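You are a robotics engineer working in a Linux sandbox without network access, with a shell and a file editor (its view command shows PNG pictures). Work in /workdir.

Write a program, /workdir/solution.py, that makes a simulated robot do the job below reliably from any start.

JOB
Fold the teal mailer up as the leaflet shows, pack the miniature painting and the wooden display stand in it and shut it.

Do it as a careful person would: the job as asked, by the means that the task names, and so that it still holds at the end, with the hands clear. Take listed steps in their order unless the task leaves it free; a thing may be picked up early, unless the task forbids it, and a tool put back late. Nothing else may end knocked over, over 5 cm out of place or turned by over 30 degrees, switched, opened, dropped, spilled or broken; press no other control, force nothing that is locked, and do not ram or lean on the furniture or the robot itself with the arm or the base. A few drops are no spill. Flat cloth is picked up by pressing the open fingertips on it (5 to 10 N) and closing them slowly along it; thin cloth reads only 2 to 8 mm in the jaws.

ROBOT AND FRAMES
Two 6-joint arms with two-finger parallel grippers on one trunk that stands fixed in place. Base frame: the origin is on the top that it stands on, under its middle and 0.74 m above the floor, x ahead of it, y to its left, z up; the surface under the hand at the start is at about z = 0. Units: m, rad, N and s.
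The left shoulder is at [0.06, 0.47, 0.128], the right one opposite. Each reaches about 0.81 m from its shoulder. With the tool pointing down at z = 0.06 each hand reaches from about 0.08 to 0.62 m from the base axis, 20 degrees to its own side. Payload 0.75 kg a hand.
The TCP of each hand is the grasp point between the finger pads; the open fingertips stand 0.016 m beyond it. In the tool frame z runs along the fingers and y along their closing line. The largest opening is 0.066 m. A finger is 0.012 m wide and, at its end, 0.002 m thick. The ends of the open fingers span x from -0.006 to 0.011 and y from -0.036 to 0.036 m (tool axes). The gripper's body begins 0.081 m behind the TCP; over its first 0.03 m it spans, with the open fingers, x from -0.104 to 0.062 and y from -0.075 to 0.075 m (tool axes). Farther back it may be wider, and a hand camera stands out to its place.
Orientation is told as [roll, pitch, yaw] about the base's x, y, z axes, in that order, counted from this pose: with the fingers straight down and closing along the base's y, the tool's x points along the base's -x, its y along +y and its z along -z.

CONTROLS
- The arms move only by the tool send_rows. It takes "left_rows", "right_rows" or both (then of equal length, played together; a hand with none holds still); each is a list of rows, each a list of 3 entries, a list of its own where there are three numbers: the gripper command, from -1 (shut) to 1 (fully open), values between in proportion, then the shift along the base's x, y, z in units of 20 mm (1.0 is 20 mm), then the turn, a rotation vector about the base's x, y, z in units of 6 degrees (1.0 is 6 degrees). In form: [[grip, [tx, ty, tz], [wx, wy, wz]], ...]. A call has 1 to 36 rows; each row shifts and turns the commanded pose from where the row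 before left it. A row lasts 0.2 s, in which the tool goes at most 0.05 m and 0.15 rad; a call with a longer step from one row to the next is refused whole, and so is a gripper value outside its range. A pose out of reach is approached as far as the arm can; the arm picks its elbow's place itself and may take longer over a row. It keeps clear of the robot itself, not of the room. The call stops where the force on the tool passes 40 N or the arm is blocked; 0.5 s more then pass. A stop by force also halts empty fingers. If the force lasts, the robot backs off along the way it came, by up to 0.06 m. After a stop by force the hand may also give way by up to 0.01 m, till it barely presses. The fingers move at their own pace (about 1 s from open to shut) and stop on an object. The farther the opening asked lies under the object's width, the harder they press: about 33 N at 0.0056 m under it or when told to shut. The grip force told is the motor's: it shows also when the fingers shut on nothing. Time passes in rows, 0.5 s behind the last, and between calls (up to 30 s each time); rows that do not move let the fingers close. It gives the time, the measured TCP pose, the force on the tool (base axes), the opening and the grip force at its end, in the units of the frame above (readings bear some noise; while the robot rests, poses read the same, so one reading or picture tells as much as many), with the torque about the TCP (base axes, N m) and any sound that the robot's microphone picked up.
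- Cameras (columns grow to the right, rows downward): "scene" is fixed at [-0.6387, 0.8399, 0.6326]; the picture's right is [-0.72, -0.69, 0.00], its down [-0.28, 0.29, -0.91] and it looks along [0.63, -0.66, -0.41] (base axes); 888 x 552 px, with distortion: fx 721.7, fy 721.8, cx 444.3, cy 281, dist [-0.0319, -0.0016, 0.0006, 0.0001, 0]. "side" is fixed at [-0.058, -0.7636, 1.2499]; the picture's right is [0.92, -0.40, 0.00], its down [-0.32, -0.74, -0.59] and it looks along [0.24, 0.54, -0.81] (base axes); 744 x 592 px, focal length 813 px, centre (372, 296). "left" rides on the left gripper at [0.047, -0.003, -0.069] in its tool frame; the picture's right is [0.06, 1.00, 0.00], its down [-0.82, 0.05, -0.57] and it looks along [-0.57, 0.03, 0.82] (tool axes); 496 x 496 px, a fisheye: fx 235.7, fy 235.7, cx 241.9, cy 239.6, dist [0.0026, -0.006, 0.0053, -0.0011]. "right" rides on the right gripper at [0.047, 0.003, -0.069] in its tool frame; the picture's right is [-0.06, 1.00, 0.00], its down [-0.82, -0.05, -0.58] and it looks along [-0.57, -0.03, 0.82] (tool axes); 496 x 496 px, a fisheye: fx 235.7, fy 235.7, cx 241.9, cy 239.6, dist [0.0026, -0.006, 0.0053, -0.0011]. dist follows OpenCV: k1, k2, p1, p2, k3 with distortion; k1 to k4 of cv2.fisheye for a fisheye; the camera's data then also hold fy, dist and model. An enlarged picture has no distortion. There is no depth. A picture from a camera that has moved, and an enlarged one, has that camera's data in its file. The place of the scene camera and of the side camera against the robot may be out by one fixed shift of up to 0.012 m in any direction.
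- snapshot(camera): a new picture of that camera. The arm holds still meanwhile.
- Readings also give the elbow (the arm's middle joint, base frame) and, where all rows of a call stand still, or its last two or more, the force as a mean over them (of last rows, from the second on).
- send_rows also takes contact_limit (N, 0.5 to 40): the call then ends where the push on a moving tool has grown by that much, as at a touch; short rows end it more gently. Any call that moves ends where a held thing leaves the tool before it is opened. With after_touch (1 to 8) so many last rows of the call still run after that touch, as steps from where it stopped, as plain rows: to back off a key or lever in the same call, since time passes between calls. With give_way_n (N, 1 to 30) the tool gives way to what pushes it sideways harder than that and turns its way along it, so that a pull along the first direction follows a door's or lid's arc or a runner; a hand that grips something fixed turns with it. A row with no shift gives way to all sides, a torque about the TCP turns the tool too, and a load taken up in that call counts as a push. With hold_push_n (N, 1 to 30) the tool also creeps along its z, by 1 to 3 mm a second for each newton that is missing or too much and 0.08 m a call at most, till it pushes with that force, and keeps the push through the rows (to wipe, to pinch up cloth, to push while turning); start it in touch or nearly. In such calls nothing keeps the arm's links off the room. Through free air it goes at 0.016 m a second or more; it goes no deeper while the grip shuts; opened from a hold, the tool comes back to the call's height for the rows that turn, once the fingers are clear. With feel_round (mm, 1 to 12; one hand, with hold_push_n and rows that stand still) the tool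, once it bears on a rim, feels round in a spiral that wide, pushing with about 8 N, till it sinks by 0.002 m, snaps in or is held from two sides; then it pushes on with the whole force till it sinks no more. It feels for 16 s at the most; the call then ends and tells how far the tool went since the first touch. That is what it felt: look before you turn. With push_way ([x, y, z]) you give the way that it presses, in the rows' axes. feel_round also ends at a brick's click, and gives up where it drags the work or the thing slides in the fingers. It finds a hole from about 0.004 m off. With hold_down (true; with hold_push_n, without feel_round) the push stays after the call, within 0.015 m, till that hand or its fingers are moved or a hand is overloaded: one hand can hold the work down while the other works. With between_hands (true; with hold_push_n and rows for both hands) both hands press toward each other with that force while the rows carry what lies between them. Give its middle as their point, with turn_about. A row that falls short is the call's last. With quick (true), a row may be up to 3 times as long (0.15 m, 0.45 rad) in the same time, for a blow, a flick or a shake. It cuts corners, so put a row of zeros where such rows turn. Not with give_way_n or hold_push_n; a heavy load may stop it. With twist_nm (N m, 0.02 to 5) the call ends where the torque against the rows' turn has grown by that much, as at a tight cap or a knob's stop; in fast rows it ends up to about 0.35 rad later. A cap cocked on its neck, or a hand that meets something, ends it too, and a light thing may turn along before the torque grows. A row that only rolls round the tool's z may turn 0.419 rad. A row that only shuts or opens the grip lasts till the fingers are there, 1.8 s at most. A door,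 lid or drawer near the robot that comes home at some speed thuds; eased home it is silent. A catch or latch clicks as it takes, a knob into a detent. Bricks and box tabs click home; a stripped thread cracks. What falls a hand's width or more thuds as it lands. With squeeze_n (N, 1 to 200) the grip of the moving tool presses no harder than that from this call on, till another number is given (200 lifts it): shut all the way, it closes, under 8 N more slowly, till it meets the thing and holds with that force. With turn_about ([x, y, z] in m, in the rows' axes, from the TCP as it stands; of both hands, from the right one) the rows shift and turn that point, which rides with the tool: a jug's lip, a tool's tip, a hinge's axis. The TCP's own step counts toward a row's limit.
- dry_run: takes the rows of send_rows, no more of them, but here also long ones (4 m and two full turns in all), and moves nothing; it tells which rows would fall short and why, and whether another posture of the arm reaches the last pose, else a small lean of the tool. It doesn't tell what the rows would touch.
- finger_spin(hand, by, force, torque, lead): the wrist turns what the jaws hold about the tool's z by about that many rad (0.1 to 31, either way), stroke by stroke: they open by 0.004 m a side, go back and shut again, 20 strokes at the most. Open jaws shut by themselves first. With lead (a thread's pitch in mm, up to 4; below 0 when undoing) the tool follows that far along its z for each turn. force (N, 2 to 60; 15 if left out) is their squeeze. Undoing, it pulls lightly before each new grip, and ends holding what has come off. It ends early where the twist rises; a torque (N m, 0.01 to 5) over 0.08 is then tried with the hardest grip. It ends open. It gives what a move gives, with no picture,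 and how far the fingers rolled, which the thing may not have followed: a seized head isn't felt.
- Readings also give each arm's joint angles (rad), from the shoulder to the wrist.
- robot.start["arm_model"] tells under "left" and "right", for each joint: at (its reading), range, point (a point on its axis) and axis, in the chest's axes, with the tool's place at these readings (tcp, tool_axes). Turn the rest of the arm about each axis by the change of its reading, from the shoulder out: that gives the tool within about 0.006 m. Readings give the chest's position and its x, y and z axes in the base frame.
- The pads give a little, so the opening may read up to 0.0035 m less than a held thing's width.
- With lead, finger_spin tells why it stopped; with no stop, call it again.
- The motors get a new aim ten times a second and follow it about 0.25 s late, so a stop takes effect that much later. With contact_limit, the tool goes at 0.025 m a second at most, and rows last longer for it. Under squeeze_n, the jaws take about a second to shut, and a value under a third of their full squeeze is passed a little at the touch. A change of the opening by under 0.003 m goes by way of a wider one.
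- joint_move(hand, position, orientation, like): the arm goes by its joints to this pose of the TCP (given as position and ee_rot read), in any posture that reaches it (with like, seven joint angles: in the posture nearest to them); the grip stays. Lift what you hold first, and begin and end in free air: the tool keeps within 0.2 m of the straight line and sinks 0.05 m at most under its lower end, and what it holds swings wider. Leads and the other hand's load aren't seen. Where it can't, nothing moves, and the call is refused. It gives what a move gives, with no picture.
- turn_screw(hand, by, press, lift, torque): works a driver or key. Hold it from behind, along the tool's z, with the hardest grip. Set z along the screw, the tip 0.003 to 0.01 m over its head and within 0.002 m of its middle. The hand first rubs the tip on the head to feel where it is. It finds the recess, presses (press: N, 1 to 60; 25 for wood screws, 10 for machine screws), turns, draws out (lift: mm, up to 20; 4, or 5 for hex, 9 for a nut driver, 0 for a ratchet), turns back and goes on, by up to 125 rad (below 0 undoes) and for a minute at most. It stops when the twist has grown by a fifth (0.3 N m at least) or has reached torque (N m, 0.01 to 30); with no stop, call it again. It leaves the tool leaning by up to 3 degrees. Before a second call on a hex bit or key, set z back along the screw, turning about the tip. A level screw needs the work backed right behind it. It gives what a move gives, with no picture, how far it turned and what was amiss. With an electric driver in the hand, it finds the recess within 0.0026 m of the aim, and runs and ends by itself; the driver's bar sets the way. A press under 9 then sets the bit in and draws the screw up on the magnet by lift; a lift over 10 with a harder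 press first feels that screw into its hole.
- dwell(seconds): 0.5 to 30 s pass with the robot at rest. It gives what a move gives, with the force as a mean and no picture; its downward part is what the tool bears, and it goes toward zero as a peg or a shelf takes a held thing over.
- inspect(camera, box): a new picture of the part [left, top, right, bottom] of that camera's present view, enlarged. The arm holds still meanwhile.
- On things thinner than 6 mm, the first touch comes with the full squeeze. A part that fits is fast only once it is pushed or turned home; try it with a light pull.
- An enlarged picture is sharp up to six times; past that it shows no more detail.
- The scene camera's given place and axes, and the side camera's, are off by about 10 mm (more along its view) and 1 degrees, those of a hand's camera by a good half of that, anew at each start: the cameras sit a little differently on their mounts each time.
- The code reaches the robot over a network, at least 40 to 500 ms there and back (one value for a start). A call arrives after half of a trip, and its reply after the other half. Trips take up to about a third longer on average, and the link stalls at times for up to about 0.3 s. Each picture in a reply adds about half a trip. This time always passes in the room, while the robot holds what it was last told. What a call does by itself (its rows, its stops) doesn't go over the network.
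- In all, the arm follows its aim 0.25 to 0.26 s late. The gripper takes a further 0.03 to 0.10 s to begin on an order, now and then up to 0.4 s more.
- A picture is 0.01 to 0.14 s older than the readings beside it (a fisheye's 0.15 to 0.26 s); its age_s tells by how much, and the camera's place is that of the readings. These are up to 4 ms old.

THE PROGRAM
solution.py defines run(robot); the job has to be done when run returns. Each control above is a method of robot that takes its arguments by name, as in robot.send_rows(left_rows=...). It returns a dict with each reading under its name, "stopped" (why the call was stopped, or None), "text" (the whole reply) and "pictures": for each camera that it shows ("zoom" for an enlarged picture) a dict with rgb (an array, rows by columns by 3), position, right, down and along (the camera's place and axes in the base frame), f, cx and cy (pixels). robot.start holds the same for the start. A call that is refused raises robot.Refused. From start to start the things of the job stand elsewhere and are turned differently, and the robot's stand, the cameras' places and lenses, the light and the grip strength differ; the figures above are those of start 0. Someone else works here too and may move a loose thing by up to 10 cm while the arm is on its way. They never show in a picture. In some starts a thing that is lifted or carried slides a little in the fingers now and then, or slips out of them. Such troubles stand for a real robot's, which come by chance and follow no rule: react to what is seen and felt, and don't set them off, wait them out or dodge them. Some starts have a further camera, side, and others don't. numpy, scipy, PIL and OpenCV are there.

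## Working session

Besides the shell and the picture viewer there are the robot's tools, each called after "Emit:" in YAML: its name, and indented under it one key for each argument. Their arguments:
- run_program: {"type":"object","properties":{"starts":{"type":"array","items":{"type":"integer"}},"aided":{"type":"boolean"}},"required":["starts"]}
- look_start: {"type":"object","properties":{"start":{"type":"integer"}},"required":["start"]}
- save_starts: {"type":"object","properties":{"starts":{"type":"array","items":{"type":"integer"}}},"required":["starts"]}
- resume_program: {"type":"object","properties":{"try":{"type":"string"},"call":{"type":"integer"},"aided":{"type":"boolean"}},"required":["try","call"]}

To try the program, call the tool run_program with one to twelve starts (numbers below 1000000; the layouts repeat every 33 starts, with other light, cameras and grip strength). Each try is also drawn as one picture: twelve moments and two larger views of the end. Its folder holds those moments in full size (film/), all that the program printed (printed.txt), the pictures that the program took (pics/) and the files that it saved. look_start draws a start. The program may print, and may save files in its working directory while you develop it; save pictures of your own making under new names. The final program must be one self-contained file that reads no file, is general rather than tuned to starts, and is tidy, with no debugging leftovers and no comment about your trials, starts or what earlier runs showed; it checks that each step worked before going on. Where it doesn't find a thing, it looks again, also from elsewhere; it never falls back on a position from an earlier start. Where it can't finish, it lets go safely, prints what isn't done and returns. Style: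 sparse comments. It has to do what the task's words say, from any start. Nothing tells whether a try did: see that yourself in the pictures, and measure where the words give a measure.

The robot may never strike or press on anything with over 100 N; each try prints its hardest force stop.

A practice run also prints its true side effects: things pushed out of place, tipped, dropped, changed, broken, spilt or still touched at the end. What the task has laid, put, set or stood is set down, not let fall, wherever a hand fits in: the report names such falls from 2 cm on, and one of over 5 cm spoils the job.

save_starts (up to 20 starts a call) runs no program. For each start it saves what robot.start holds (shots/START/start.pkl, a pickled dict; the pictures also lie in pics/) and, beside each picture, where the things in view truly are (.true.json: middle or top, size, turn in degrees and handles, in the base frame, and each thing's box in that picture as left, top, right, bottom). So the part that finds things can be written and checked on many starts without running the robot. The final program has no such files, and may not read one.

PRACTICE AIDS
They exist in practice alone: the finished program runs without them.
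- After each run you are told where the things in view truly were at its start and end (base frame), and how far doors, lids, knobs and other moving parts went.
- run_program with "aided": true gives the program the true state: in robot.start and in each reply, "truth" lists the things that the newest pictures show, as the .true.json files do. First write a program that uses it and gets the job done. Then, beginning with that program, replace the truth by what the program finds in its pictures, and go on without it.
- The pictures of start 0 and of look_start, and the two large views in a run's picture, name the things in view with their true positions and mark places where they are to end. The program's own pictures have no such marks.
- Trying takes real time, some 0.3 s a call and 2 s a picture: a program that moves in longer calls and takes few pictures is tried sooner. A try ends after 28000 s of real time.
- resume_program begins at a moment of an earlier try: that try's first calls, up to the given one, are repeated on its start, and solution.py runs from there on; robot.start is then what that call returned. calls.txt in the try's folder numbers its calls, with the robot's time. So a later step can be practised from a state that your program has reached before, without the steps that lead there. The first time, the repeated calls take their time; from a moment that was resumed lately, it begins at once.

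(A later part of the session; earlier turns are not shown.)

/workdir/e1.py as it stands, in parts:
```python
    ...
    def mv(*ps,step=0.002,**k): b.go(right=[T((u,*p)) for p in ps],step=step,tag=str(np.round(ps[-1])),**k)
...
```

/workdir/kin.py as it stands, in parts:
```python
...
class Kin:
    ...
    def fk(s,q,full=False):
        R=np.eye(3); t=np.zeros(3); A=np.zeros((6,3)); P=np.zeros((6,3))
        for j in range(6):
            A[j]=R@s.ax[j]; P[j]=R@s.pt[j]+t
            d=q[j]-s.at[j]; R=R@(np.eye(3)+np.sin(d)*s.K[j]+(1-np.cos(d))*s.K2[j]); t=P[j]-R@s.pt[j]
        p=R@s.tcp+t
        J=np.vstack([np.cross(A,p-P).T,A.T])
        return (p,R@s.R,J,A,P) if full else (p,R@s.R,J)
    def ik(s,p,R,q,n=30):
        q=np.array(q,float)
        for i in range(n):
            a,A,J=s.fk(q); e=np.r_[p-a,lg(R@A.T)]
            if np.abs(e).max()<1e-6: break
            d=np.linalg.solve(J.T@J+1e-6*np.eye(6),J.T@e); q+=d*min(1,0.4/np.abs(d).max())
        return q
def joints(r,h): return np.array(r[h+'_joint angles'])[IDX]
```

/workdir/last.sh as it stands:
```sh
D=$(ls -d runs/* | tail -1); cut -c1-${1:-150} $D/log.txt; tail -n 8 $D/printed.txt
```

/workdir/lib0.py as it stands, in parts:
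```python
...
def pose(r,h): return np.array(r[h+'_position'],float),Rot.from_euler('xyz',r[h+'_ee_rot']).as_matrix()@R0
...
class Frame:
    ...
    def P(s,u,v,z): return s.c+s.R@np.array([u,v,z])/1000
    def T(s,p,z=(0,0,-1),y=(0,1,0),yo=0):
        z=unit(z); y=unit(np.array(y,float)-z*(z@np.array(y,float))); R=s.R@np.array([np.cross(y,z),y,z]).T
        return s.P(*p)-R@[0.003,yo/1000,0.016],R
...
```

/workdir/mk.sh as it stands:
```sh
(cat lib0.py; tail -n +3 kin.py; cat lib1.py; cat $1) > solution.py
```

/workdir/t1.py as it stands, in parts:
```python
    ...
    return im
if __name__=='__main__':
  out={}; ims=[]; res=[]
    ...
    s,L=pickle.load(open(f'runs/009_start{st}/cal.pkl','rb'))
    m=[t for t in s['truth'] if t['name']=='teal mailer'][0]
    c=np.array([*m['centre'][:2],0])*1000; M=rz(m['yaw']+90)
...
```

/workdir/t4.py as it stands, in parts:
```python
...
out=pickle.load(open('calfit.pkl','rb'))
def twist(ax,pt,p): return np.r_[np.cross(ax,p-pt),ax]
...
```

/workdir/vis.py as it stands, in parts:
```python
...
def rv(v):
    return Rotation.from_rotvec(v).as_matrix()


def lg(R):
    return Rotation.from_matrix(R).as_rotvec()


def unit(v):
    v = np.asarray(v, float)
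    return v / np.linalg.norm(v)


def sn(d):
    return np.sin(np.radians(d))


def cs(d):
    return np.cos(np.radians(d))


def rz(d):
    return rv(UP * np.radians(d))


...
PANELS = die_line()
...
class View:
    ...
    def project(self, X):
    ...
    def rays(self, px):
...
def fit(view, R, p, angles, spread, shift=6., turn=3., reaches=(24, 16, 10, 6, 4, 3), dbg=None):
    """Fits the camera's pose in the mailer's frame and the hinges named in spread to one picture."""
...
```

```bash
cd /workdir; cat > t5.py <<'EOF'
exec(open('t4.py').read().split("for st,")[0])
for st,h in ((2,'right'),(23,'left'),(2,'left'),(23,'right')):
    s,o=out[st]; K=Kin(s,h); Y=[];X=[];Q=[];JJ=[]
    for a in o:
      if a[0]!=h: continue
      p,R=pose(a[1],h); p=p*1000; tip=p+R@[3,0,16]; q=K.ik(p/1000,R,joints(a[1],h)); _,_,_,A,P=K.fk(q,True); P=P*1000
      D=a[4]@a[2].T; tt=a[5]+D@(tip-a[3]); Y.append(np.r_[tt-tip,lg(D)])
      J=np.array([twist(A[j],P[j],tip) for j in range(6)])*np.radians(1); JJ.append(J); Q.append(q)
      X.append(np.r_[[np.r_[R[:,i],0,0,0] for i in range(3)]+[twist(R[:,i],a[3],tip)*np.radians(1) for i in range(3)],J,[np.r_[np.eye(3)[i],0,0,0] for i in range(3)]])
    Y,X,Q,JJ=map(np.array,(Y,X,Q,JJ)); w=np.r_[1,1,1,[150]*3]
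    def f(X):
      A=(X.transpose(0,2,1)*w[:,None]).reshape(-1,X.shape[1]); x=np.linalg.solve(A.T@A+0.02*np.eye(A.shape[1]),A.T@(Y*w).ravel()); return ((Y*w).ravel()-A@x).std(),x
    print(st,h,round(f(X)[0],2),'q range',np.ptp(Q,axis=0))
    for it in range(4):
      best=min((f(np.concatenate([X,JJ[:,j:j+1]*np.sin(k*Q[:,j])[:,None,None],JJ[:,j:j+1]*np.cos(k*Q[:,j])[:,None,None]],1))[0],j,k) for j in range(6) for k in np.arange(1,40,0.5))
      _,j,k=best; X=np.concatenate([X,JJ[:,j:j+1]*np.sin(k*Q[:,j])[:,None,None],JJ[:,j:j+1]*np.cos(k*Q[:,j])[:,None,None]],1)
      print('  ',round(best[0],2),j,k,round(np.hypot(*f(X)[1][-2:]),2))
EOF
python3 t5.py
```

```text
2 right 1.94 q range [0.6 1.4 2.4 1.9 1.7 2.8]
   1.78 2 3.0 0.43
   1.74 5 33.5 0.45
   1.7 4 2.0 0.51
   1.66 3 1.0 1.37
23 left 0.93 q range [0.7 1.3 2.1 1.5 1.5 2.6]
   0.91 5 28.5 0.32
   0.88 2 33.0 0.1
   0.86 2 20.0 0.09
   0.84 4 20.5 0.16
2 left 0.93 q range [0.7 1.3 2.1 1.5 1.6 2.6]
   0.9 2 8.5 0.11
   0.87 2 10.5 0.12
   0.85 4 30.0 0.17
   0.83 5 32.5 0.24
23 right 0.63 q range [0.6 1.3 2.3 1.9 1.7 2.8]
   0.61 2 1.0 0.34
   0.59 0 15.5 0.08
   0.58 3 31.0 0.13
   0.57 5 33.5 0.14
```

```bash
cd /workdir; cat > t6.py <<'EOF'
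exec(open('t4.py').read().split("for st,")[0])
im=np.full((600,1500,3),255,np.uint8)
for row,(st,h) in enumerate(((2,'right'),(23,'left'),(2,'left'))):
    s,o=out[st]; K=Kin(s,h); Y=[];X=[];Q=[];JJ=[];TT=[]
    for a in o:
      if a[0]!=h: continue
      p,R=pose(a[1],h); p=p*1000; tip=p+R@[3,0,16]; q=K.ik(p/1000,R,joints(a[1],h)); _,_,_,A,P=K.fk(q,True); P=P*1000
      D=a[4]@a[2].T; tt=a[5]+D@(tip-a[3]); Y.append(np.r_[tt-tip,lg(D)])
      J=np.array([twist(A[j],P[j],tip) for j in range(6)])*np.radians(1); JJ.append(J); Q.append(q)
      X.append(np.r_[[np.r_[R[:,i],0,0,0] for i in range(3)]+[twist(R[:,i],a[3],tip)*np.radians(1) for i in range(3)],J,[np.r_[np.eye(3)[i],0,0,0] for i in range(3)]])
    Y,X,Q,JJ=map(np.array,(Y,X,Q,JJ)); w=np.r_[1,1,1,[150]*3]
    A=(X.transpose(0,2,1)*w[:,None]).reshape(-1,X.shape[1]); x=np.linalg.solve(A.T@A+0.02*np.eye(A.shape[1]),A.T@(Y*w).ravel())
    r=Y-X.transpose(0,2,1)@x
    dq=np.array([np.linalg.solve(J.T,e) for J,e in zip(JJ,r)]); mv=np.diff(Q,axis=0,prepend=Q[:1])
    print(st,h,'sd',dq.std(0)*10,'corr dir',np.array([np.corrcoef(dq[:,j],np.sign(mv[:,j]))[0,1] for j in range(6)])*10,'corr mv',np.array([np.corrcoef(dq[:,j],mv[:,j])[0,1] for j in range(6)])*10)
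    if row==0: print(dq.T); print([a[6] for a in o if a[0]==h]); print([round(a[1][h+'_gripper_width']*1000) for a in o if a[0]==h])
EOF
python3 t6.py; grep -c . runs/009_start2/calls.txt; sed -n 3,8p runs/009_start2/calls.txt | cut -c1-200
```

```text
2 right sd [4.1e+05 7.7e+10 1.6e+11 7.0e+09 7.8e+10 1.5e+10] corr dir [-1.8  2.   1.9  2.1  1.6  1.4] corr mv [-0.1  0.4  0.2 -0.   0.1 -0. ]
[[-2.1e-01 -8.4e-02 -7.6e-02 -2.3e-01  4.4e-01  3.7e-01 -3.1e-01  2.2e-01  1.0e-01  2.1e-01  1.1e+00  2.7e-01 -1.6e-01  2.6e-03 -2.5e+05  9.4e-02 -6.3e-02 -4.0e-02 -4.0e-01  2.8e-02 -1.3e-01
  -5.6e-01  6.0e-01  1.2e-01 -1.3e-01  8.3e-03 -5.6e-02  8.0e-01 -5.5e-01 -1.7e-01  2.0e-01 -3.7e-01 -2.1e-01  2.6e-01  7.8e-01 -5.7e-01]
 [-9.3e-01 -2.5e-01 -1.8e-01 -3.3e-01 -6.2e-01 -9.0e-02 -6.2e-01  2.1e-01  9.9e-02 -6.1e-01  8.2e-01 -2.6e-01 -1.4e+00  8.6e-01  4.7e+10  5.6e-01  1.3e-01 -3.4e-02  3.4e-01 -4.7e-01 -3.3e-01
  -1.3e-01 -3.9e-01 -8.0e-02 -1.3e-01 -3.3e-01 -2.8e-02 -8.0e-01 -1.0e+00 -1.2e-01  1.4e-01 -6.7e-01 -1.4e-02  2.9e-04  1.1e+00 -2.7e-01]
 [ 8.0e-01  6.3e-01  1.4e-01  8.2e-02  1.2e+00  2.7e-01  1.1e+00  5.1e-02 -9.6e-02  8.8e-01 -2.3e+00  5.7e-02  2.4e+00 -2.7e+00 -9.5e+10 -1.4e+00  5.5e-02  1.8e-01 -2.2e-01  7.4e-01  5.3e-01
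  -6.2e-02  6.1e-01  3.6e-01  5.5e-01  9.7e-01  1.5e-01 -4.1e-01  2.0e+00  3.2e-01 -1.9e-01  9.7e-01  1.2e-01  3.7e-02 -1.6e+00 -1.9e-01]
 [ 1.4e-01 -3.8e-01  3.3e-02  2.6e-01 -3.5e-01  7.3e-02  4.0e-01 -2.6e-01 -1.5e-01 -1.0e+00 -7.0e+00 -4.4e-01  2.2e+00  3.6e-01  4.3e+09 -1.4e+00  2.0e+00  3.3e-03  1.3e+00  1.4e-01 -2.6e-02
   7.0e-02 -2.4e+00 -1.1e-01 -4.1e-01  7.2e-01 -7.3e-02 -1.3e+00  1.2e+00  2.8e-01  2.4e-01  1.2e+00  3.4e-01 -4.3e-01 -4.5e-01  7.8e-01]
 [ 2.3e-01 -1.2e+00 -1.4e-01  5.1e-01 -1.8e+00 -1.1e+00 -1.6e+00  2.9e-02 -2.6e-03 -1.2e+00 -6.3e-01 -5.7e-01 -1.4e+00  6.0e-01  4.7e+10  1.5e+00  4.5e-01 -2.9e-01  5.5e-01 -1.4e+00 -1.8e-01
   2.1e-01 -5.1e-01 -7.4e-01 -1.0e+00 -7.4e-01 -2.6e-01 -1.1e+00 -1.7e+00 -3.3e-01 -6.4e-01 -4.4e-01 -2.6e-01 -4.8e-01  1.1e+00  4.0e-01]
 [ 5.6e-01 -7.2e-01 -3.1e-02 -1.5e+00  2.5e-01  8.4e-02 -1.2e+00  1.3e+00  1.8e-01  5.9e-02  5.1e+00  1.0e+00 -1.2e+00  1.1e+00  9.3e+09  1.5e-01 -9.0e-01  3.1e-02 -8.2e-01 -3.6e-01  5.2e-02
   8.4e-01  1.9e+00  1.8e-01 -1.0e+00  1.0e+00  2.2e-01  1.7e+00 -1.8e+00 -1.8e-01  1.9e+00 -1.4e+00 -3.0e-01  1.7e+00  1.9e-01 -1.0e+00]]
[np.int64(188), np.int64(195), np.int64(209), np.int64(226), np.int64(295), np.int64(307), np.int64(294), np.int64(298), np.int64(297), np.int64(318), np.int64(292), np.int64(274), np.int64(176), np.int64(326), np.int64(316), np.int64(205), np.int64(205), np.int64(205), np.int64(159), np.int64(155), np.int64(146), np.int64(168), np.int64(273), np.int64(282), np.int64(260), np.int64(282), np.int64(268), np.int64(375), np.int64(295), np.int64(301), np.int64(182), np.int64(205), np.int64(209), np.int64(219), np.int64(229), np.int64(229)]
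[0, 66, 66, 66, 66, 66, 0, 66, 66, 66, 66, 66, 0, 66, 66, 66, 66, 66, 4, 65, 65, 65, 65, 65, 0, 66, 66, 66, 66, 66, 0, 66, 66, 66, 66, 66]
23 left sd [2.1 3.9 7.1 5.3 6.1 4.3] corr dir [ 1.9 -3.4 -4.4 -5.2 -4.  -4.3] corr mv [-2.  -4.8 -3.9 -6.8 -3.3 -5.9]
2 left sd [1.4 3.6 7.1 4.5 5.4 3.7] corr dir [ 1.7 -4.8 -4.4 -4.8 -4.2 -4.8] corr mv [-1.6 -7.1 -6.6 -5.8 -5.3 -5.7]
147
3 5.3 s snapshot
4 6.7 s send_rows
5 6.7 s snapshot
6 7.9 s send_rows
7 8.0 s snapshot
8 9.3 s send_rows
```

```bash
cd /workdir; cat > t7.py <<'EOF'
from vis import *
import pickle
from lib0 import pose
np.set_printoptions(precision=1,suppress=True,linewidth=200)
ims=[]
for st in (23,2,31):
    s,L=pickle.load(open(f'runs/009_start{st}/cal.pkl','rb'))
    for h in ('left','right'):
        P=[l for l in L if l[0]==h and l[2][h+'_gripper_width']>0.0655]
        M=np.percentile([l[3]['rgb'].max(2) for l in P],75,axis=0)
        p,R=pose(P[0][2],h); v=View(P[0][3]); print(st,h,(v.p-p*1000)@R,(R.T@v.R[:,2])*100,np.mean([l[2][h+'_gripper_width'] for l in P])*1000)
        ims.append(cv2.resize(np.clip(M[160:300,90:400]*1.7,0,255).astype(np.uint8),None,fx=2.2,fy=2.2,interpolation=cv2.INTER_CUBIC))
cv2.imwrite('pics/m.png',np.vstack([np.hstack(ims[i:i+2]) for i in (0,2,4)]))
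EOF
python3 t7.py
```

```text
23 left [ 47.1  -3.3 -69.1] [-57.4   3.1  81.8] 65.86666666666669
23 right [ 47.5   3.1 -68.6] [-57.4  -3.3  81.8] 65.92500000000001
2 left [ 47.1  -3.1 -68.9] [-57.1   3.3  82. ] 66.10000000000002
2 right [ 46.8   3.3 -68.8] [-57.4  -3.6  81.8] 65.80000000000001
31 left [ 46.8  -3.  -68.8] [-57.5   3.2  81.7] 66.05999999999999
31 right [ 47.9   2.6 -68.6] [-57.3  -3.4  81.9] 66.08333333333336
```

View /workdir/pics/m.png

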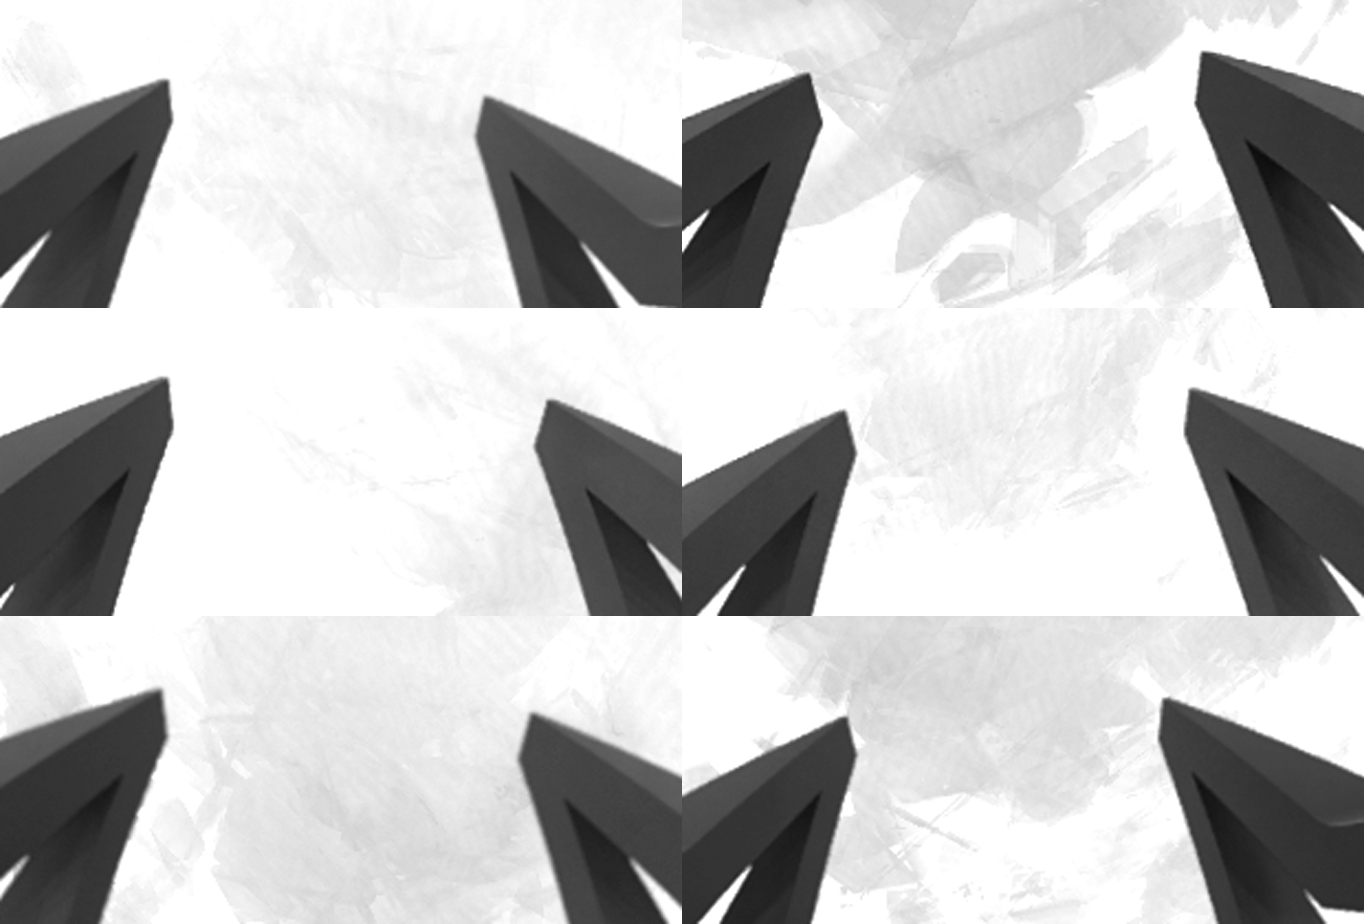

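```bash
cd /workdir; cat > tips.py <<'EOF'
from vis import *
def tip_corners(views):
    """The two corners of each open fingertip in a hand camera's pictures: left pair, then right pair."""
    light = np.percentile([v.light for v in views], 80, axis=0).astype(np.float32)
    x0, y0 = (views[0].c - [200, 130]).astype(int)
    fine = cv2.resize(light[y0:y0 + 220, x0:x0 + 400], None, fx=4, fy=4, interpolation=cv2.INTER_CUBIC)
    level = (np.percentile(fine, 15) + cv2.dilate(fine, np.ones((25, 25)))) / 2
    dark = cv2.morphologyEx((fine < np.minimum(level, 100)).astype(np.uint8), cv2.MORPH_OPEN, np.ones((5, 5)))
    out = []
    for side, half in ((1, dark[:, :800]), (-1, dark[:, :799:-1])):
        loops = cv2.findContours(np.ascontiguousarray(half), cv2.RETR_EXTERNAL, cv2.CHAIN_APPROX_NONE)[0]
        c = max(loops, key=cv2.contourArea)[:, 0].astype(float)
        c = np.roll(c, -np.argmax(c @ [0.8, -1]), 0)
        dist = np.linalg.norm(c - c[0], axis=1) / 4
        lines = []
        for way, near, far in ((1, 4, 22), (-1, 4, 14), (-1, 28, 46)):
            d = dist[::way]
            q = c[::way][np.argmax(d > near):np.argmax(d > far)]
            n = np.linalg.svd(q - q.mean(0), full_matrices=False)[2][1]
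            lines.append([*n, -n @ q.mean(0)])
        for a, b in zip(lines, lines[1:]):
            x, y, w = np.cross(a, b)
            out.append([x0 - 0.375 + (x / w if side > 0 else 1599 - x / w) / 4, y0 - 0.375 + y / w / 4])
    return np.array(out)
EOF
cat > t8.py <<'EOF'
exec(open('t4.py').read().split("for st,")[0])
from tips import *
for st,(s,o) in out.items():
  L=pickle.load(open(f'runs/009_start{st}/cal.pkl','rb'))[1]
  for h in ('left','right'):
    K=Kin(s,h); Y=[];X=[];Q=[];JJ=[]
    for a in o:
      if a[0]!=h: continue
      p,R=pose(a[1],h); p=p*1000; tip=p+R@[3,0,16]; q=K.ik(p/1000,R,joints(a[1],h)); _,_,_,A,P=K.fk(q,True); P=P*1000
      D=a[4]@a[2].T; tt=a[5]+D@(tip-a[3]); Y.append(np.r_[tt-tip,lg(D)])
      J=np.array([twist(A[j],P[j],tip) for j in range(6)])*np.radians(1); mv=q-(Q[-1] if Q else joints(s,h)); Q.append(q)
      X.append(np.r_[[np.r_[R[:,i],0,0,0] for i in range(3)]+[twist(R[:,i],a[3],tip)*np.radians(1) for i in range(3)],J,[np.r_[np.eye(3)[i],0,0,0] for i in range(2)],J*mv[:,None]])
      cp,cR=(a[3]-p)@R,R.T@a[2]; JJ.append(cp)
    Y,X,Q=map(np.array,(Y,X,Q)); w=np.r_[1,1,1,[150]*3]; cp=np.mean(JJ,0)
    A=(X.transpose(0,2,1)*w[:,None]).reshape(-1,X.shape[1]); x=np.linalg.solve(A.T@A+0.02*np.eye(A.shape[1]),A.T@(Y*w).ravel())
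    P=[View(l[3]) for l in L if l[0]==h and l[2][h+'_gripper_width']>0.0655]
    c=tip_corners(P); c5=tip_corners(P[::6])
    r=P[0].rays(c)@(rv(np.radians(x[3:6]))@cR).T; e=cp+x[:3]
    pts=[]
    for i in (0,1):
        n=unit(np.cross([0,1,0],r[i]+r[i+2]))
        best=min((abs(np.linalg.norm(r[i]*(-33+dy-e[1])/r[i,1]*[1,0,1])-np.linalg.norm(r[i+2]*(33+dy-e[1])/r[i+2,1]*[1,0,1])),dy) for dy in np.arange(-5,5,0.05))[1]
        pts+=[e+r[i]*(-33+best-e[1])/r[i,1],e+r[i+2]*(33+best-e[1])/r[i+2,1]]
    print(st,h,round(((Y*w).ravel()-A@x).std(),2),x[:6],np.abs(c-c5).max().round(1),np.array(pts).ravel(), 'sep',np.degrees(np.arccos([r[0]@r[2],r[1]@r[3],r[0]@r[1],r[2]@r[3]])))
EOF
python3 t8.py
```

```text
23 left 0.72 [  5.    0.8 -10.5  -0.3   0.2  -0.3] 0.8 [  8.3 -33.1  16.3   8.3  32.9  16.2  -1.7 -33.2  16.1  -1.5  32.8  16.2] sep [34.8 33.5  4.6  4.5]
23 right 0.54 [-7.3  0.8  5.7  0.1  0.2 -1.9] 0.6 [  8.9 -32.7  14.7  10.6  33.3  15.3  -1.1 -32.4  14.7   0.2  33.6  15.4] sep [43.  41.1  5.7  6. ]
2 left 0.75 [-3.  -2.4  5.4 -0.8 -1.   3.1] 0.7 [  9.1 -32.6  15.4   6.1  33.4  13.9  -1.  -33.2  15.3  -4.   32.8  13.6] sep [41.8 40.   5.6  5.5]
2 right 1.3 [ 3.6 -0.4 -3.5 -0.4 -0.2 -0.2] 0.6 [  8.9 -32.3  14.5   9.7  33.7  15.   -1.  -32.2  14.5  -0.5  33.8  14.9] sep [37.9 36.3  4.9  5.1]
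31 left 0.41 [-2.3 -1.1  2.9  0.4  0.6 -0. ] 0.7 [  9.4 -32.9  15.3   9.1  33.1  15.1  -0.3 -33.   15.8  -1.   33.   15.4] sep [40.7 38.8  5.2  5.3]
31 right 0.42 [  8.8   0.2 -10.3  -0.3  -1.2  -2.3] 0.4 [  8.5 -33.6  14.8  10.7  32.4  15.7  -1.7 -33.3  14.5  -0.2  32.7  15.5] sep [34.8 33.4  4.7  5. ]
```

```bash
cd /workdir; cat > lay.py <<'EOF'
from vis import *
import json,glob,pickle
def layout(st):
    T={}
    for f in glob.glob(f'shots/{st}/pics/*.true.json'):
        d=json.load(open(f))
        for t in (d if isinstance(d,list) else d['things']): T[t['name']]=t
    return T
if __name__=='__main__':
  ims=[]; names=set()
  for st in range(33):
    T=layout(st); im=np.full((200,250,3),255,np.uint8); S=0.25
    px=lambda p: np.round(np.c_[125-np.array(p)[:,1]*S,175-np.array(p)[:,0]*S]*16).astype(np.int32)
    m=T['teal mailer']; c=np.array(m['centre'][:2])*1000; M=rz(m['yaw']+90)[:2,:2]
    for n,P in PANELS.items(): cv2.polylines(im,[px(np.array(P[3])@M.T+c)],True,(130,130,0),1,cv2.LINE_AA,4)
    cv2.circle(im,(125,175),12,(0,0,0),-1)
    for n,t in T.items():
        if n.startswith('teal') or n.startswith('goal') or 'size' not in t: continue
        names.add(n); a,b=np.array(t['size'][:2])*500
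        col=(0,0,255) if 'painting' in n else (0,140,0) if 'display' in n else (120,120,120)
        cv2.polylines(im,[px(np.array([(a,b),(a,-b),(-a,-b),(-a,b)])@rz(t['yaw'])[:2,:2].T+np.array(t['centre'][:2])*1000)],True,col,2 if col[0]==0 else 1,cv2.LINE_AA,4)
    cv2.putText(im,f"{st} {c[0]:.0f},{c[1]:.0f},{m['yaw']+90:.0f}",(2,12),0,0.45,(0,0,0),1); im[-1]=0; im[:,-1]=0
    ims.append(im)
  ims+=[ims[0]*0]*3
  cv2.imwrite('pics/m.png',np.vstack([np.hstack(ims[i:i+6]) for i in range(0,36,6)])); print(names)
EOF
python3 lay.py
```

```text
{'miniature painting', 'wooden display stand', 'orange colour block', 'leaflet', 'blue colour block'}
```

View /workdir/pics/m.png

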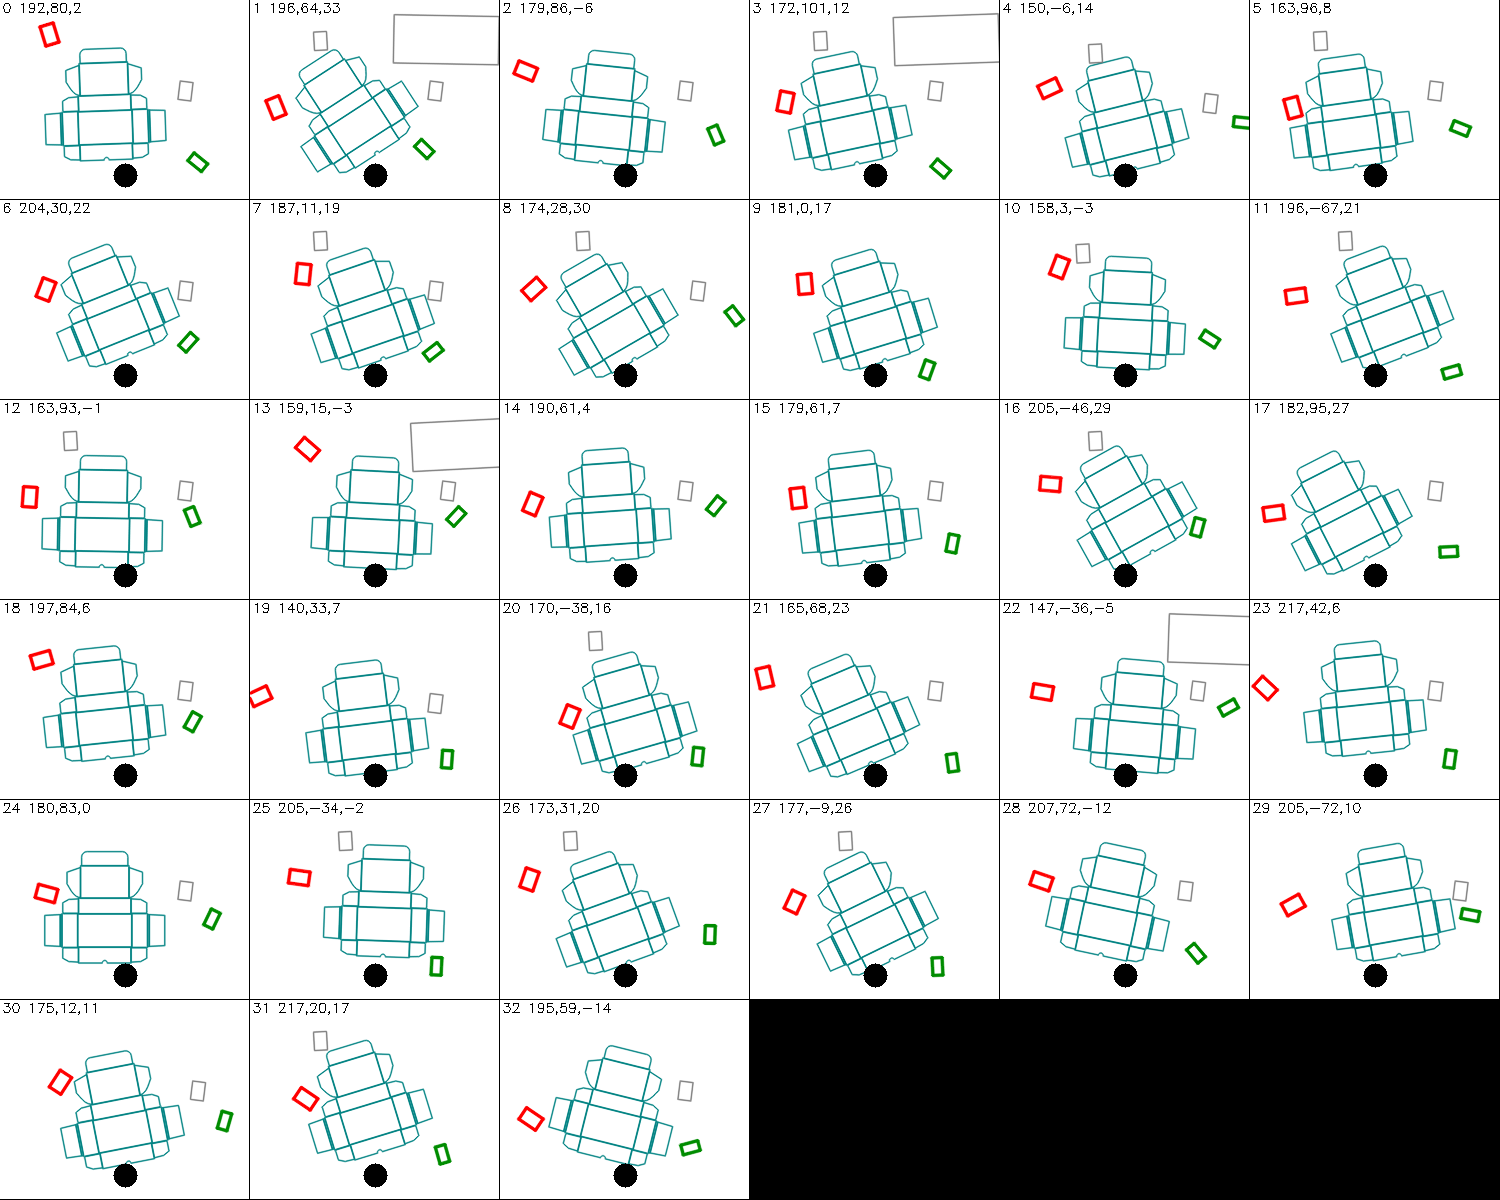

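```bash
cd /workdir; cat > core.py <<'EOF'
from vis import *
from tips import *
from scipy.optimize import least_squares

HANDS = {1: 'left', -1: 'right'}
JOINTS = [0, 1, 3, 4, 5, 6]
TIP = np.array([4, 0, 15.5])
TIP_CORNERS = np.array([(9, -1, 15.1), (-1.1, -1, 15.2), (9, 1, 15.1), (-1.1, 1, 15.2)])
STICTION = np.array([3.5, 12, 7, 4, 5.5, 3]) * 1e-3


class Stuck(Exception):
    pass


def axes(z, x):
    z = unit(z)
    x = unit(np.array(x, float) - z * (z @ x))
    return np.array([x, np.cross(z, x), z]).T


class Arm:
    """Kinematics of the fingertips' middle; offset turns joint readings into true angles."""

    def __init__(self, start, side):
        self.side, self.name = side, HANDS[side]
        model = start['arm_model'][self.name]
        C, c = np.array(start['chest axes']).T, np.array(start['chest position'])
        self.zero, self.range = np.array(model['at'])[JOINTS], np.array(model['range'])[JOINTS]
        self.points = 1000 * (np.array(model['point'])[JOINTS] @ C.T + c)
        self.axes = np.array([unit(C @ a) for a in np.array(model['axis'])[JOINTS]])
        self.skews = [np.cross(np.eye(3), a) for a in self.axes]
        self.tool = Rotation.from_matrix(C @ np.array(model['tool_axes']).T).as_matrix()
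        self.tip = 1000 * (C @ model['tcp'] + c) + self.tool @ TIP
        self.offset, self.heading, self.grip = np.zeros(6), np.zeros(6), 1.
        self.sag = np.array([0, -8, 8, 0, 0, 0]) * 1e-3
        self.read(start)
        self.halt()
        p, R = self.sent
        view = View(start['pictures'][self.name])
        self.mount = self.given_mount = ((view.p - p) @ R, R.T @ view.R)

    def read(self, reply):
        R = Rotation.from_euler('xyz', reply[self.name + '_ee_rot']).as_matrix() @ np.diag([-1., 1, -1])
        self.told = (1000 * np.array(reply[self.name + '_position']) + R @ TIP, R)
        self.q = self.ik(*self.told, np.array(reply[self.name + '_joint angles'])[JOINTS])
        self.width = 1000 * reply[self.name + '_gripper_width']
        self.force = np.array(reply[self.name + '_force'], float)

    def halt(self):
        self.sent, self.aim = self.told, self.q.copy()

    def links(self, q):
        R, t, P, A = np.eye(3), np.zeros(3), np.zeros((6, 3)), np.zeros((6, 3))
        for j, (K, d) in enumerate(zip(self.skews, q - self.zero)):
            P[j], A[j] = R @ self.points[j] + t, R @ self.axes[j]
            R = R @ (np.eye(3) + np.sin(d) * K + (1 - np.cos(d)) * K @ K)
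            t = P[j] - R @ self.points[j]
        return R @ self.tip + t, R @ self.tool, P, A

    def fk(self, q):
        return self.links(q)[:2]

    def ik(self, p, R, q):
        q = np.array(q, float)
        for _ in range(40):
            a, Q, P, A = self.links(q)
            e = np.r_[(p - a) / 1000, lg(R @ Q.T)]
            if np.abs(e).max() < 1e-5:
                break
            J = np.c_[np.cross(A, a - P) / 1000, A].T
            d = np.linalg.solve(J.T @ J + 1e-6 * np.eye(6), J.T @ e)
            q += d * min(1, 0.4 / np.abs(d).max())
        return q

    def posture(self, p, R):
        d = p - self.points[0]
        q = self.ik(p, R, [-np.arctan2(d[1], d[0]), 0.2, 1.2, 0, 1.4, 0])
        if q[4] < 0:
            q[3:] = q[3] + np.pi, -q[4], q[5] + np.pi
        return (q + np.pi) % (2 * np.pi) - np.pi

    def reaches(self, p, R, q):
        within = (q > self.range[:, 0] + 0.03).all() and (q < self.range[:, 1] - 0.03).all() and q[2] > 0.3
        return within and np.linalg.norm(self.fk(q)[0] - p) < 1

    @property
    def pose(self):
        return self.fk(self.q + self.offset)

    @property
    def goal(self):
        return self.fk(self.aim + self.offset)

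    def camera(self, q=None):
        p, R = self.fk((self.q if q is None else q) + self.offset)
        return p + R @ self.mount[0], R @ self.mount[1]

    def plan(self, way, step, swing):
        """Joint angles and grip, row by row: along straight lines, or with swing by the joints."""
        q, grip, out = self.aim + self.offset, self.grip, []
        for p1, R1, *g in way:
            p0, R0 = self.fk(q)
            w = lg(R1 @ R0.T)
            n = max(np.linalg.norm(p1 - p0) / step, np.linalg.norm(w) / 0.12, 1e-3)
            if swing:
                q0, q1 = q, self.posture(p1, R1)
                n = max(n, np.abs(q1 - q0).max() / 0.25)
                path = [self.fk(q0 + (q1 - q0) * s) for s in np.linspace(0, 1, 13)]
                for (a, A), (b, B) in zip(path, path[1:]):
                    n = max(n, 12 * np.linalg.norm(b - a) / 42, 12 * np.linalg.norm(lg(B @ A.T)) / 0.13)
            for s in np.linspace(0, 1, int(np.ceil(n)) + 1)[1:]:
                q = q0 + (q1 - q0) * s if swing else self.ik(p0 + (p1 - p0) * s, rv(w * s) @ R0, q)
                out.append((q - self.offset, grip + (g[0] - grip) * s if g else grip))
            grip = out[-1][1]
            if not self.reaches(p1, R1, q):
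                raise Stuck(f'the {self.name} hand does not reach {p1.round()}')
        return out

    def row(self, q, grip):
        """The row that takes the arm to q, with the joints' sag and friction made up for."""
        self.heading = np.clip(self.heading + (q - self.aim) / 0.002, -1, 1)
        self.aim, self.grip = q, grip
        (p0, R0), (p1, R1) = self.sent, self.fk(q - self.sag + STICTION * self.heading)
        d, w = p1 - R1 @ TIP - p0 + R0 @ TIP, lg(R1 @ R0.T)
        k = min(1, 49 / (np.linalg.norm(d) + 1e-9), 0.148 / (np.linalg.norm(w) + 1e-9))
        R1 = rv(k * w) @ R0
        self.sent = (p0 + k * d + (R1 - R0) @ TIP, R1)
        return [float(np.clip(grip, -1, 1)), (k * d / 20).tolist(), (np.degrees(k * w) / 6).tolist()]


class Bench:
    def __init__(self, robot):
        self.robot = robot
        self.arms = {side: Arm(robot.start, side) for side in HANDS}
        self.centre, self.yaw, self.angles = np.zeros(3), 0., {}
        self.said = ''

    def take(self, reply):
        for arm in self.arms.values():
            arm.read(reply)
        return reply

    def move(self, ways, step=35, swing=False, free=False, **limits):
        """ways: side -> poses. free: the hands end in the air, so what they lack there is sag."""
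        plans = {s: self.arms[s].plan(way if isinstance(way, list) else [way], step, swing) for s, way in ways.items()}
        n = max(map(len, plans.values()))
        for i in range(0, n, 36):
            rows = {HANDS[s] + '_rows': [self.arms[s].row(*plan[min(k, len(plan) - 1)]) for k in range(i, min(i + 36, n))]
                    for s, plan in plans.items()}
            reply = self.take(self.robot.send_rows(**rows, **limits))
            self.said = reply['text']
            if reply['stopped']:
                for s in plans:
                    self.arms[s].halt()
                return False
        for s in plans if free else ():
            self.arms[s].sag += self.arms[s].q - self.arms[s].aim
        return True

    def at(self, p, R, shift=(0, 0, 0)):
        """The hand's pose that puts the point shift of the tool at p, with R, both in the mailer's frame."""
        M = rz(self.yaw)
        return self.centre + M @ (np.array(p, float) - R @ shift), M @ R

    def local(self, p, R):
        M = rz(self.yaw)
        return (p - self.centre) @ M, M.T @ R

    def snap(self, camera, wait=True):
        if wait:
            self.robot.dwell(seconds=0.5)
        return View(self.take(self.robot.snapshot(camera=camera))['pictures'][camera])

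    def calibrate(self):
        """Finds the joints' offsets, the hand cameras' mounts and the blank's place from views of the blank."""
        shots, corners, x = [], {}, np.zeros(27)
        centre, yaw = self.centre.copy(), self.yaw
        scale = np.r_[30, 30, 10, np.tile(np.r_[np.radians([1, 1, 1, 3, 3, 3]), 6, 3, 6, np.radians([0.7] * 3)], 2)]

        def misfit(x):
            y = x * scale
            self.centre, self.yaw = centre + [*y[:2], 0], yaw + y[2]
            for arm, z in zip(self.arms.values(), y[3:].reshape(2, 12)):
                arm.offset = z[:6]
                arm.mount = (arm.given_mount[0] + z[6:9], rv(z[9:]) @ arm.given_mount[1])
            out = [x]
            for arm, q, _, found, weight in shots:
                p, R = self.local(*arm.camera(q))
                out.append(weight @ np.r_[found['p'] - p, lg(found['R'] @ R.T)])
            for arm, (view, px) in corners.items():
                tips = TIP_CORNERS * [1, 33, 1] - TIP
                out.append((view.project((tips - arm.mount[0]) @ arm.mount[1]) - px).ravel() / 0.6)
            return np.concatenate(out)
        for k, (u, v, z, lean, turn) in enumerate([(110, 150, 130, (0, -0.2), 20), (40, 170, 50, (0.1, -0.7), 70),
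                                                   (130, 130, 70, (0.3, -0.3), -40), (40, 130, 40, (-0.2, 0), 0),
                                                   (80, 130, 60, (0.3, -0.4), 110)]):
            self.move({s: self.at((u, s * v, z), axes((lean[0], s * lean[1], -1), (-cs(turn), -s * sn(turn), 0)))
                       for s in HANDS}, swing=True, free=True)
            for s, arm in self.arms.items():
                view = self.snap(arm.name, s > 0)
                found = fit(view, *self.local(*arm.camera())[::-1], {}, {}, 10, 4, (30, 24, 16, 10, 6, 4, 3)[min(2 * k, 2):])
                if found['matched'] > max(60, 0.6 * found['shown']):
                    cov = found['cov'] + np.diag(np.r_[[0.4] * 3, np.radians([0.12] * 3)] ** 2)
                    shots.append((arm, arm.q, view, found, np.linalg.cholesky(np.linalg.inv(cov)).T))
                views = [shot[2] for shot in shots if shot[0] is arm]
                if len(views) > 3:
                    corners[arm] = (view, tip_corners(views))
            x = least_squares(misfit, x, loss='soft_l1', f_scale=2).x
            self.cal = misfit(x)
        return len(shots)
EOF
cat > dev.py <<'EOF'
import sys, pickle
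np.set_printoptions(precision=1, suppress=True, linewidth=200)
SH = {'front wall': 'front', 'back wall': 'back', 'lid': 'lid', 'tuck flap': 'tuck'}
for _s, _n in HANDS.items():
    for _a, _b in {'front ear': 'frontear', 'back ear': 'backear', 'outer wall': 'outer', 'wall top': 'top', 'inner wall': 'inner', 'lid wing': 'wing'}.items():
        SH[_n + ' ' + _a] = (_b, _s)
def short(k):
    return {'front': 'F', 'back': 'B', 'lid': 'Lid', 'tuck': 'T'}[k] if isinstance(k, str) else 'lr'[k[1] < 0] + {'frontear': 'fe', 'backear': 'be', 'outer': 'o', 'top': 't', 'inner': 'i', 'wing': 'w'}[k[0]]
class Spy:
    def __init__(s, robot):
        s.robot, s.start, s.Refused, s.T, s.last, s.b, s.quiet = robot, robot.start, robot.Refused, {}, {}, None, False
        s.note(robot.start)
    def note(s, r):
        s.T.update({t['name']: t for t in r.get('truth', [])}); s.time = r.get('time')
    def angles(s):
        return {v: s.T['teal mailer ' + k]['now'] for k, v in SH.items() if 'teal mailer ' + k in s.T}
    def state(s, full=False):
        m = s.T.get('teal mailer'); A = s.angles()
        now = {short(k): round(a) for k, a in A.items()}
        if m: now['M'] = f"{m['centre'][0]*1000:.0f},{m['centre'][1]*1000:.0f},{m['centre'][2]*1000:.0f},{(m['yaw']+270)%360-180:.0f},t{m['tilt']}"
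        out = ' '.join(f'{k}={v}' for k, v in now.items() if v != (0 if full else s.last.get(k, 0))); s.last = now
        return out
    def __getattr__(s, name):
        def call(**k):
            r = getattr(s.robot, name)(**k); s.note(r)
            if name == 'send_rows' and not s.quiet:
                b = s.b; out = ''
                for side, h in HANDS.items():
                    if h + '_rows' in k:
                        a = b.arms[side]; a.read(r); M = rz(b.yaw)
                        out += f" {h[0].upper()}{b.local(*a.pose)[0].round().astype(int)} e{((a.pose[0]-a.goal[0])@M).round().astype(int)} F{(a.force@M).round().astype(int)} w{a.width:.0f}".replace('  ', ' ').replace('[ ', '[').replace('  ', ' ')
                snd = [l for l in r['text'].split('\n') if 'sound' in l.lower() or 'click' in l.lower() or 'short' in l.lower()]
                print(f"{s.robot._n}{out} {s.state()}", r['stopped'] or '', *snd)
            elif not s.quiet:
                st = s.state()
                if st: print(s.robot._n, name, st)
            return r
        return call
def sync(b, pose=True):
    m = b.robot.T['teal mailer']; b.angles = b.robot.angles()
    if pose: b.centre = np.array([*m['centre'][:2], 0]) * 1000 + getattr(b, 'dc', 0); b.yaw = (m['yaw'] + 270) % 360 - 180 + getattr(b, 'dy', 0)
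def save(b, name):
    d = {k: v for k, v in b.__dict__.items() if k not in ('robot', 'arms')}
    pickle.dump((d, {s: a.__dict__ for s, a in b.arms.items()}, b.robot.T), open(name + '.pkl', 'wb')); print('SAVED', name, 'call', b.robot.robot._n)
def load(cls, robot, blob):
    import base64
    d, arms, T = pickle.loads(base64.b64decode(blob)); b = cls.__new__(cls); b.__dict__.update(d); b.robot = robot; b.arms = {}; robot.b = b
    robot.T = {**T, **robot.T}
    for s, a in arms.items():
        b.arms[s] = Arm.__new__(Arm); b.arms[s].__dict__.update(a)
    return b
def begin(robot, cls=None):
    cls = cls or Bench
    if BLOB: return load(cls, robot, BLOB)
    b = robot.b = cls(robot); sync(b); c, y = b.centre.copy(), b.yaw
    robot.quiet = True; n = b.calibrate(); robot.quiet = False; b.dc, b.dy = b.centre - c, b.yaw - y
    print('cal', n, b.dc, round(b.dy, 2), 'rms', b.cal[27:].std().round(2), *[np.r_[np.degrees(a.offset), a.mount[0] - a.given_mount[0]] for a in b.arms.values()])
    save(b, 'cal')
    return b
def run(robot):
    so = sys.stdout; sys.stdout = open('log.txt', 'w')
    try: main(Spy(robot))
    finally: sys.stdout.close(); sys.stdout = so
EOF
cat > mk.py <<'EOF'
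import sys,re,base64,os
parts=[f for f in ('vis.py','tips.py','core.py','job.py') if os.path.exists(f)]+['dev.py',sys.argv[1]]
src=''.join(re.sub(r'(?m)^from (vis|tips|core|job) import \*\n','',open(f).read())+'\n' for f in parts)
blob=base64.b64encode(open(sys.argv[2],'rb').read()).decode() if len(sys.argv)>2 else ''
open('solution.py','w').write(src+f'BLOB={blob!r}\n')
compile(src,'s','exec')
EOF
cat > e2.py <<'EOF'
def main(robot):
    b=begin(robot)
    for s in HANDS:
      for (u,v,z,x) in [(20,60,(0,0,-1),(-1,0,0)),(-10,275,(0,0,-1),(-1,0,0)),(160,190,(0,-0.7*s,-0.7),(0,s,0))]:
        R=axes(z,x); b.arms[s].grip=-1
        b.move({s:b.at((u,s*v,40),R)},swing=True,free=True)
        b.move({s:b.at((u,s*v,12),R)},step=8,free=True)
        b.move({s:b.at((u,s*v,-2),R)},step=2)
        print('   z',b.arms[s].pose[0][2].round(1))
        b.move({s:b.at((u,s*v,60),R)})
EOF
python3 mk.py e2.py
```

```text
(no output)
```

Emit:
run_program:
  starts: [23]
  aided: true

```text
start 23: the program crashed; ended at 3 s after 3 calls; force stops 0; side effects: none; picture: runs/016_start23/film.png
truly, at the start (base frame, m): teal mailer middle [0.217, 0.042, 0.002], turned -84.0 degrees; miniature painting middle [0.35, 0.441, 0.008], turned 47.0 degrees; teal mailer inside top [0.221, 0.042, 0.003], turned -84.0 degrees; wooden display stand middle [0.066, -0.298, 0.008], turned -8.0 degrees; teal mailer right back ear middle [0.326, -0.083, 0.002], turned to 0.0 degrees (shut 90.0, open 0.0); teal mailer right lid wing middle [0.423, -0.059, 0.002], turned to 0.0 degrees (shut 90.0, open 0.0); teal mailer right outer wall middle [0.23, -0.098, 0.002], turned to 0.0 degrees (shut 90.0, open 0.0); teal mailer right wall top middle [0.233, -0.132, 0.002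], turned to 0.0 degrees (shut 90.0, open 0.0); teal mailer back wall middle [0.314, 0.051, 0.002], turned to -0.0 degrees (shut 90.0, open 0.0); teal mailer right inner wall middle [0.237, -0.166, 0.002], turned to 0.0 degrees (shut 90.0, open 0.0); orange colour block middle [0.338, -0.24, 0.008], turned -7.0 degrees; teal mailer lid middle [0.41, 0.06, 0.002], turned to -0.0 degrees (shut 90.0, open 0.0); teal mailer right front ear middle [0.133, -0.102, 0.002], turned to -0.0 degrees (shut 90.0, open 0.0); teal mailer left back ear middle [0.3, 0.185, 0.002], turned to 0.0 degrees (shut 90.0, open 0.0); teal mailer tuck flap middle [0.503, 0.069, 0.002], turned to -0.0 degrees (shut 90.0, open 0.0); teal mailer left outer wall middle [0.203, 0.181, 0.002], turned to 0.0 degrees (shut 90.0, open 0.0)
truly, at the end (base frame, m): teal mailer middle [0.217, 0.042, 0.002], turned -84.0 degrees; miniature painting middle [0.35, 0.441, 0.008], turned 47.0 degrees; teal mailer inside top [0.221, 0.042, 0.003], turned -84.0 degrees; wooden display stand middle [0.066, -0.298, 0.008], turned -8.0 degrees; teal mailer left back ear middle [0.3, 0.185, 0.002], turned to 0.0 degrees (shut 90.0, open 0.0); teal mailer right back ear middle [0.326, -0.083, 0.002], turned to 0.0 degrees (shut 90.0, open 0.0); teal mailer right lid wing middle [0.423, -0.059, 0.002], turned to 0.0 degrees (shut 90.0, open 0.0); teal mailer left lid wing middle [0.4, 0.181, 0.002], turned to 0.0 degrees (shut 90.0, open 0.0); teal mailer left outer wall middle [0.203, 0.181, 0.002], turned to 0.0 degrees (shut 90.0, open 0.0); teal mailer left wall top middle [0.2, 0.216, 0.002], turned to 0.0 degrees (shut 90.0, open 0.0); teal mailer right outer wall middle [0.23, -0.098, 0.002], turned to 0.0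 degrees (shut 90.0, open 0.0); teal mailer right wall top middle [0.233, -0.132, 0.002], turned to 0.0 degrees (shut 90.0, open 0.0); teal mailer left inner wall middle [0.197, 0.25, 0.002], turned to 0.0 degrees (shut 90.0, open 0.0); teal mailer right inner wall middle [0.237, -0.166, 0.002], turned to 0.0 degrees (shut 90.0, open 0.0); orange colour block middle [0.338, -0.24, 0.008], turned -7.0 degrees; teal mailer back wall middle [0.314, 0.051, 0.002], turned to -0.0 degrees (shut 90.0, open 0.0)
truly, parts that move: teal mailer right back ear turns from 90 (shut) to 0 (open) degrees: 0 at the start, 0 to 0 on the way, 0 at the end; teal mailer right lid wing turns from 90 (shut) to 0 (open) degrees: 0 at the start, 0 to 0 on the way, 0 at the end; teal mailer right outer wall turns from 90 (shut) to 0 (open) degrees: 0 at the start, 0 to 0 on the way, 0 at the end; teal mailer right wall top turns from 90 (shut) to 0 (open) degrees: 0 at the start, 0 to 0 on the way, 0 at the end; teal mailer back wall turns from 90 (shut) to 0 (open) degrees: -0 at the start, -0 to -0 on the way, -0 at the end; teal mailer right inner wall turns from 90 (shut) to 0 (open) degrees: 0 at the start, 0 to 0 on the way, 0 at the end; teal mailer lid turns from 90 (shut) to 0 (open) degrees: -0 at the start, -0 to -0 on the way, -0 at the end; teal mailer right front ear turns from 90 (shut) to 0 (open) degrees: -0 at the start, -0 to -0 on the way, -0 at the end
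Traceback (most recent call last):
  File "solution.py", line 554, in run
    try: main(Spy(robot))
         ~~~~^^^^^^^^^^^^
  File "solution.py", line 558, in main
    b=begin(robot)
  File "solution.py", line 548, in begin
    robot.quiet = True; n = b.calibrate(); robot.quiet = False; b.dc, b.dy = b.centre - c, b.yaw - y
                            ~~~~~~~~~~~^^
  File "solution.py", line 481, in calibrate
    view = self.snap(arm.name, s > 0)
  File "solution.py", line 453, in snap
    return View(self.take(self.robot.snapshot(camera=camera))['pictures'][camera])
                ~~~~~~~~~^^^^^^^^^^^^^^^^^^^^^^^^^^^^^^^^^^^^
  File "solution.py", line 421, in take
    arm.read(reply)
    ~~~~~~~~^^^^^^^
  File "solution.py", line 324, in read
    R = Rotation.from_euler('xyz', reply[self.name + '_ee_rot']).as_matrix() @ np.diag([-1., 1, -1])
                                   ~~~~~^^^^^^^^^^^^^^^^^^^^^^^
KeyError: 'left_ee_rot'
```

```bash
cd /workdir; sh last.sh 200
```

```text
                ~~~~~~~~~^^^^^^^^^^^^^^^^^^^^^^^^^^^^^^^^^^^^
  File "solution.py", line 421, in take
    arm.read(reply)
    ~~~~~~~~^^^^^^^
  File "solution.py", line 324, in read
    R = Rotation.from_euler('xyz', reply[self.name + '_ee_rot']).as_matrix() @ np.diag([-1., 1, -1])
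                                   ~~~~~^^^^^^^^^^^^^^^^^^^^^^^
KeyError: 'left_ee_rot'
```

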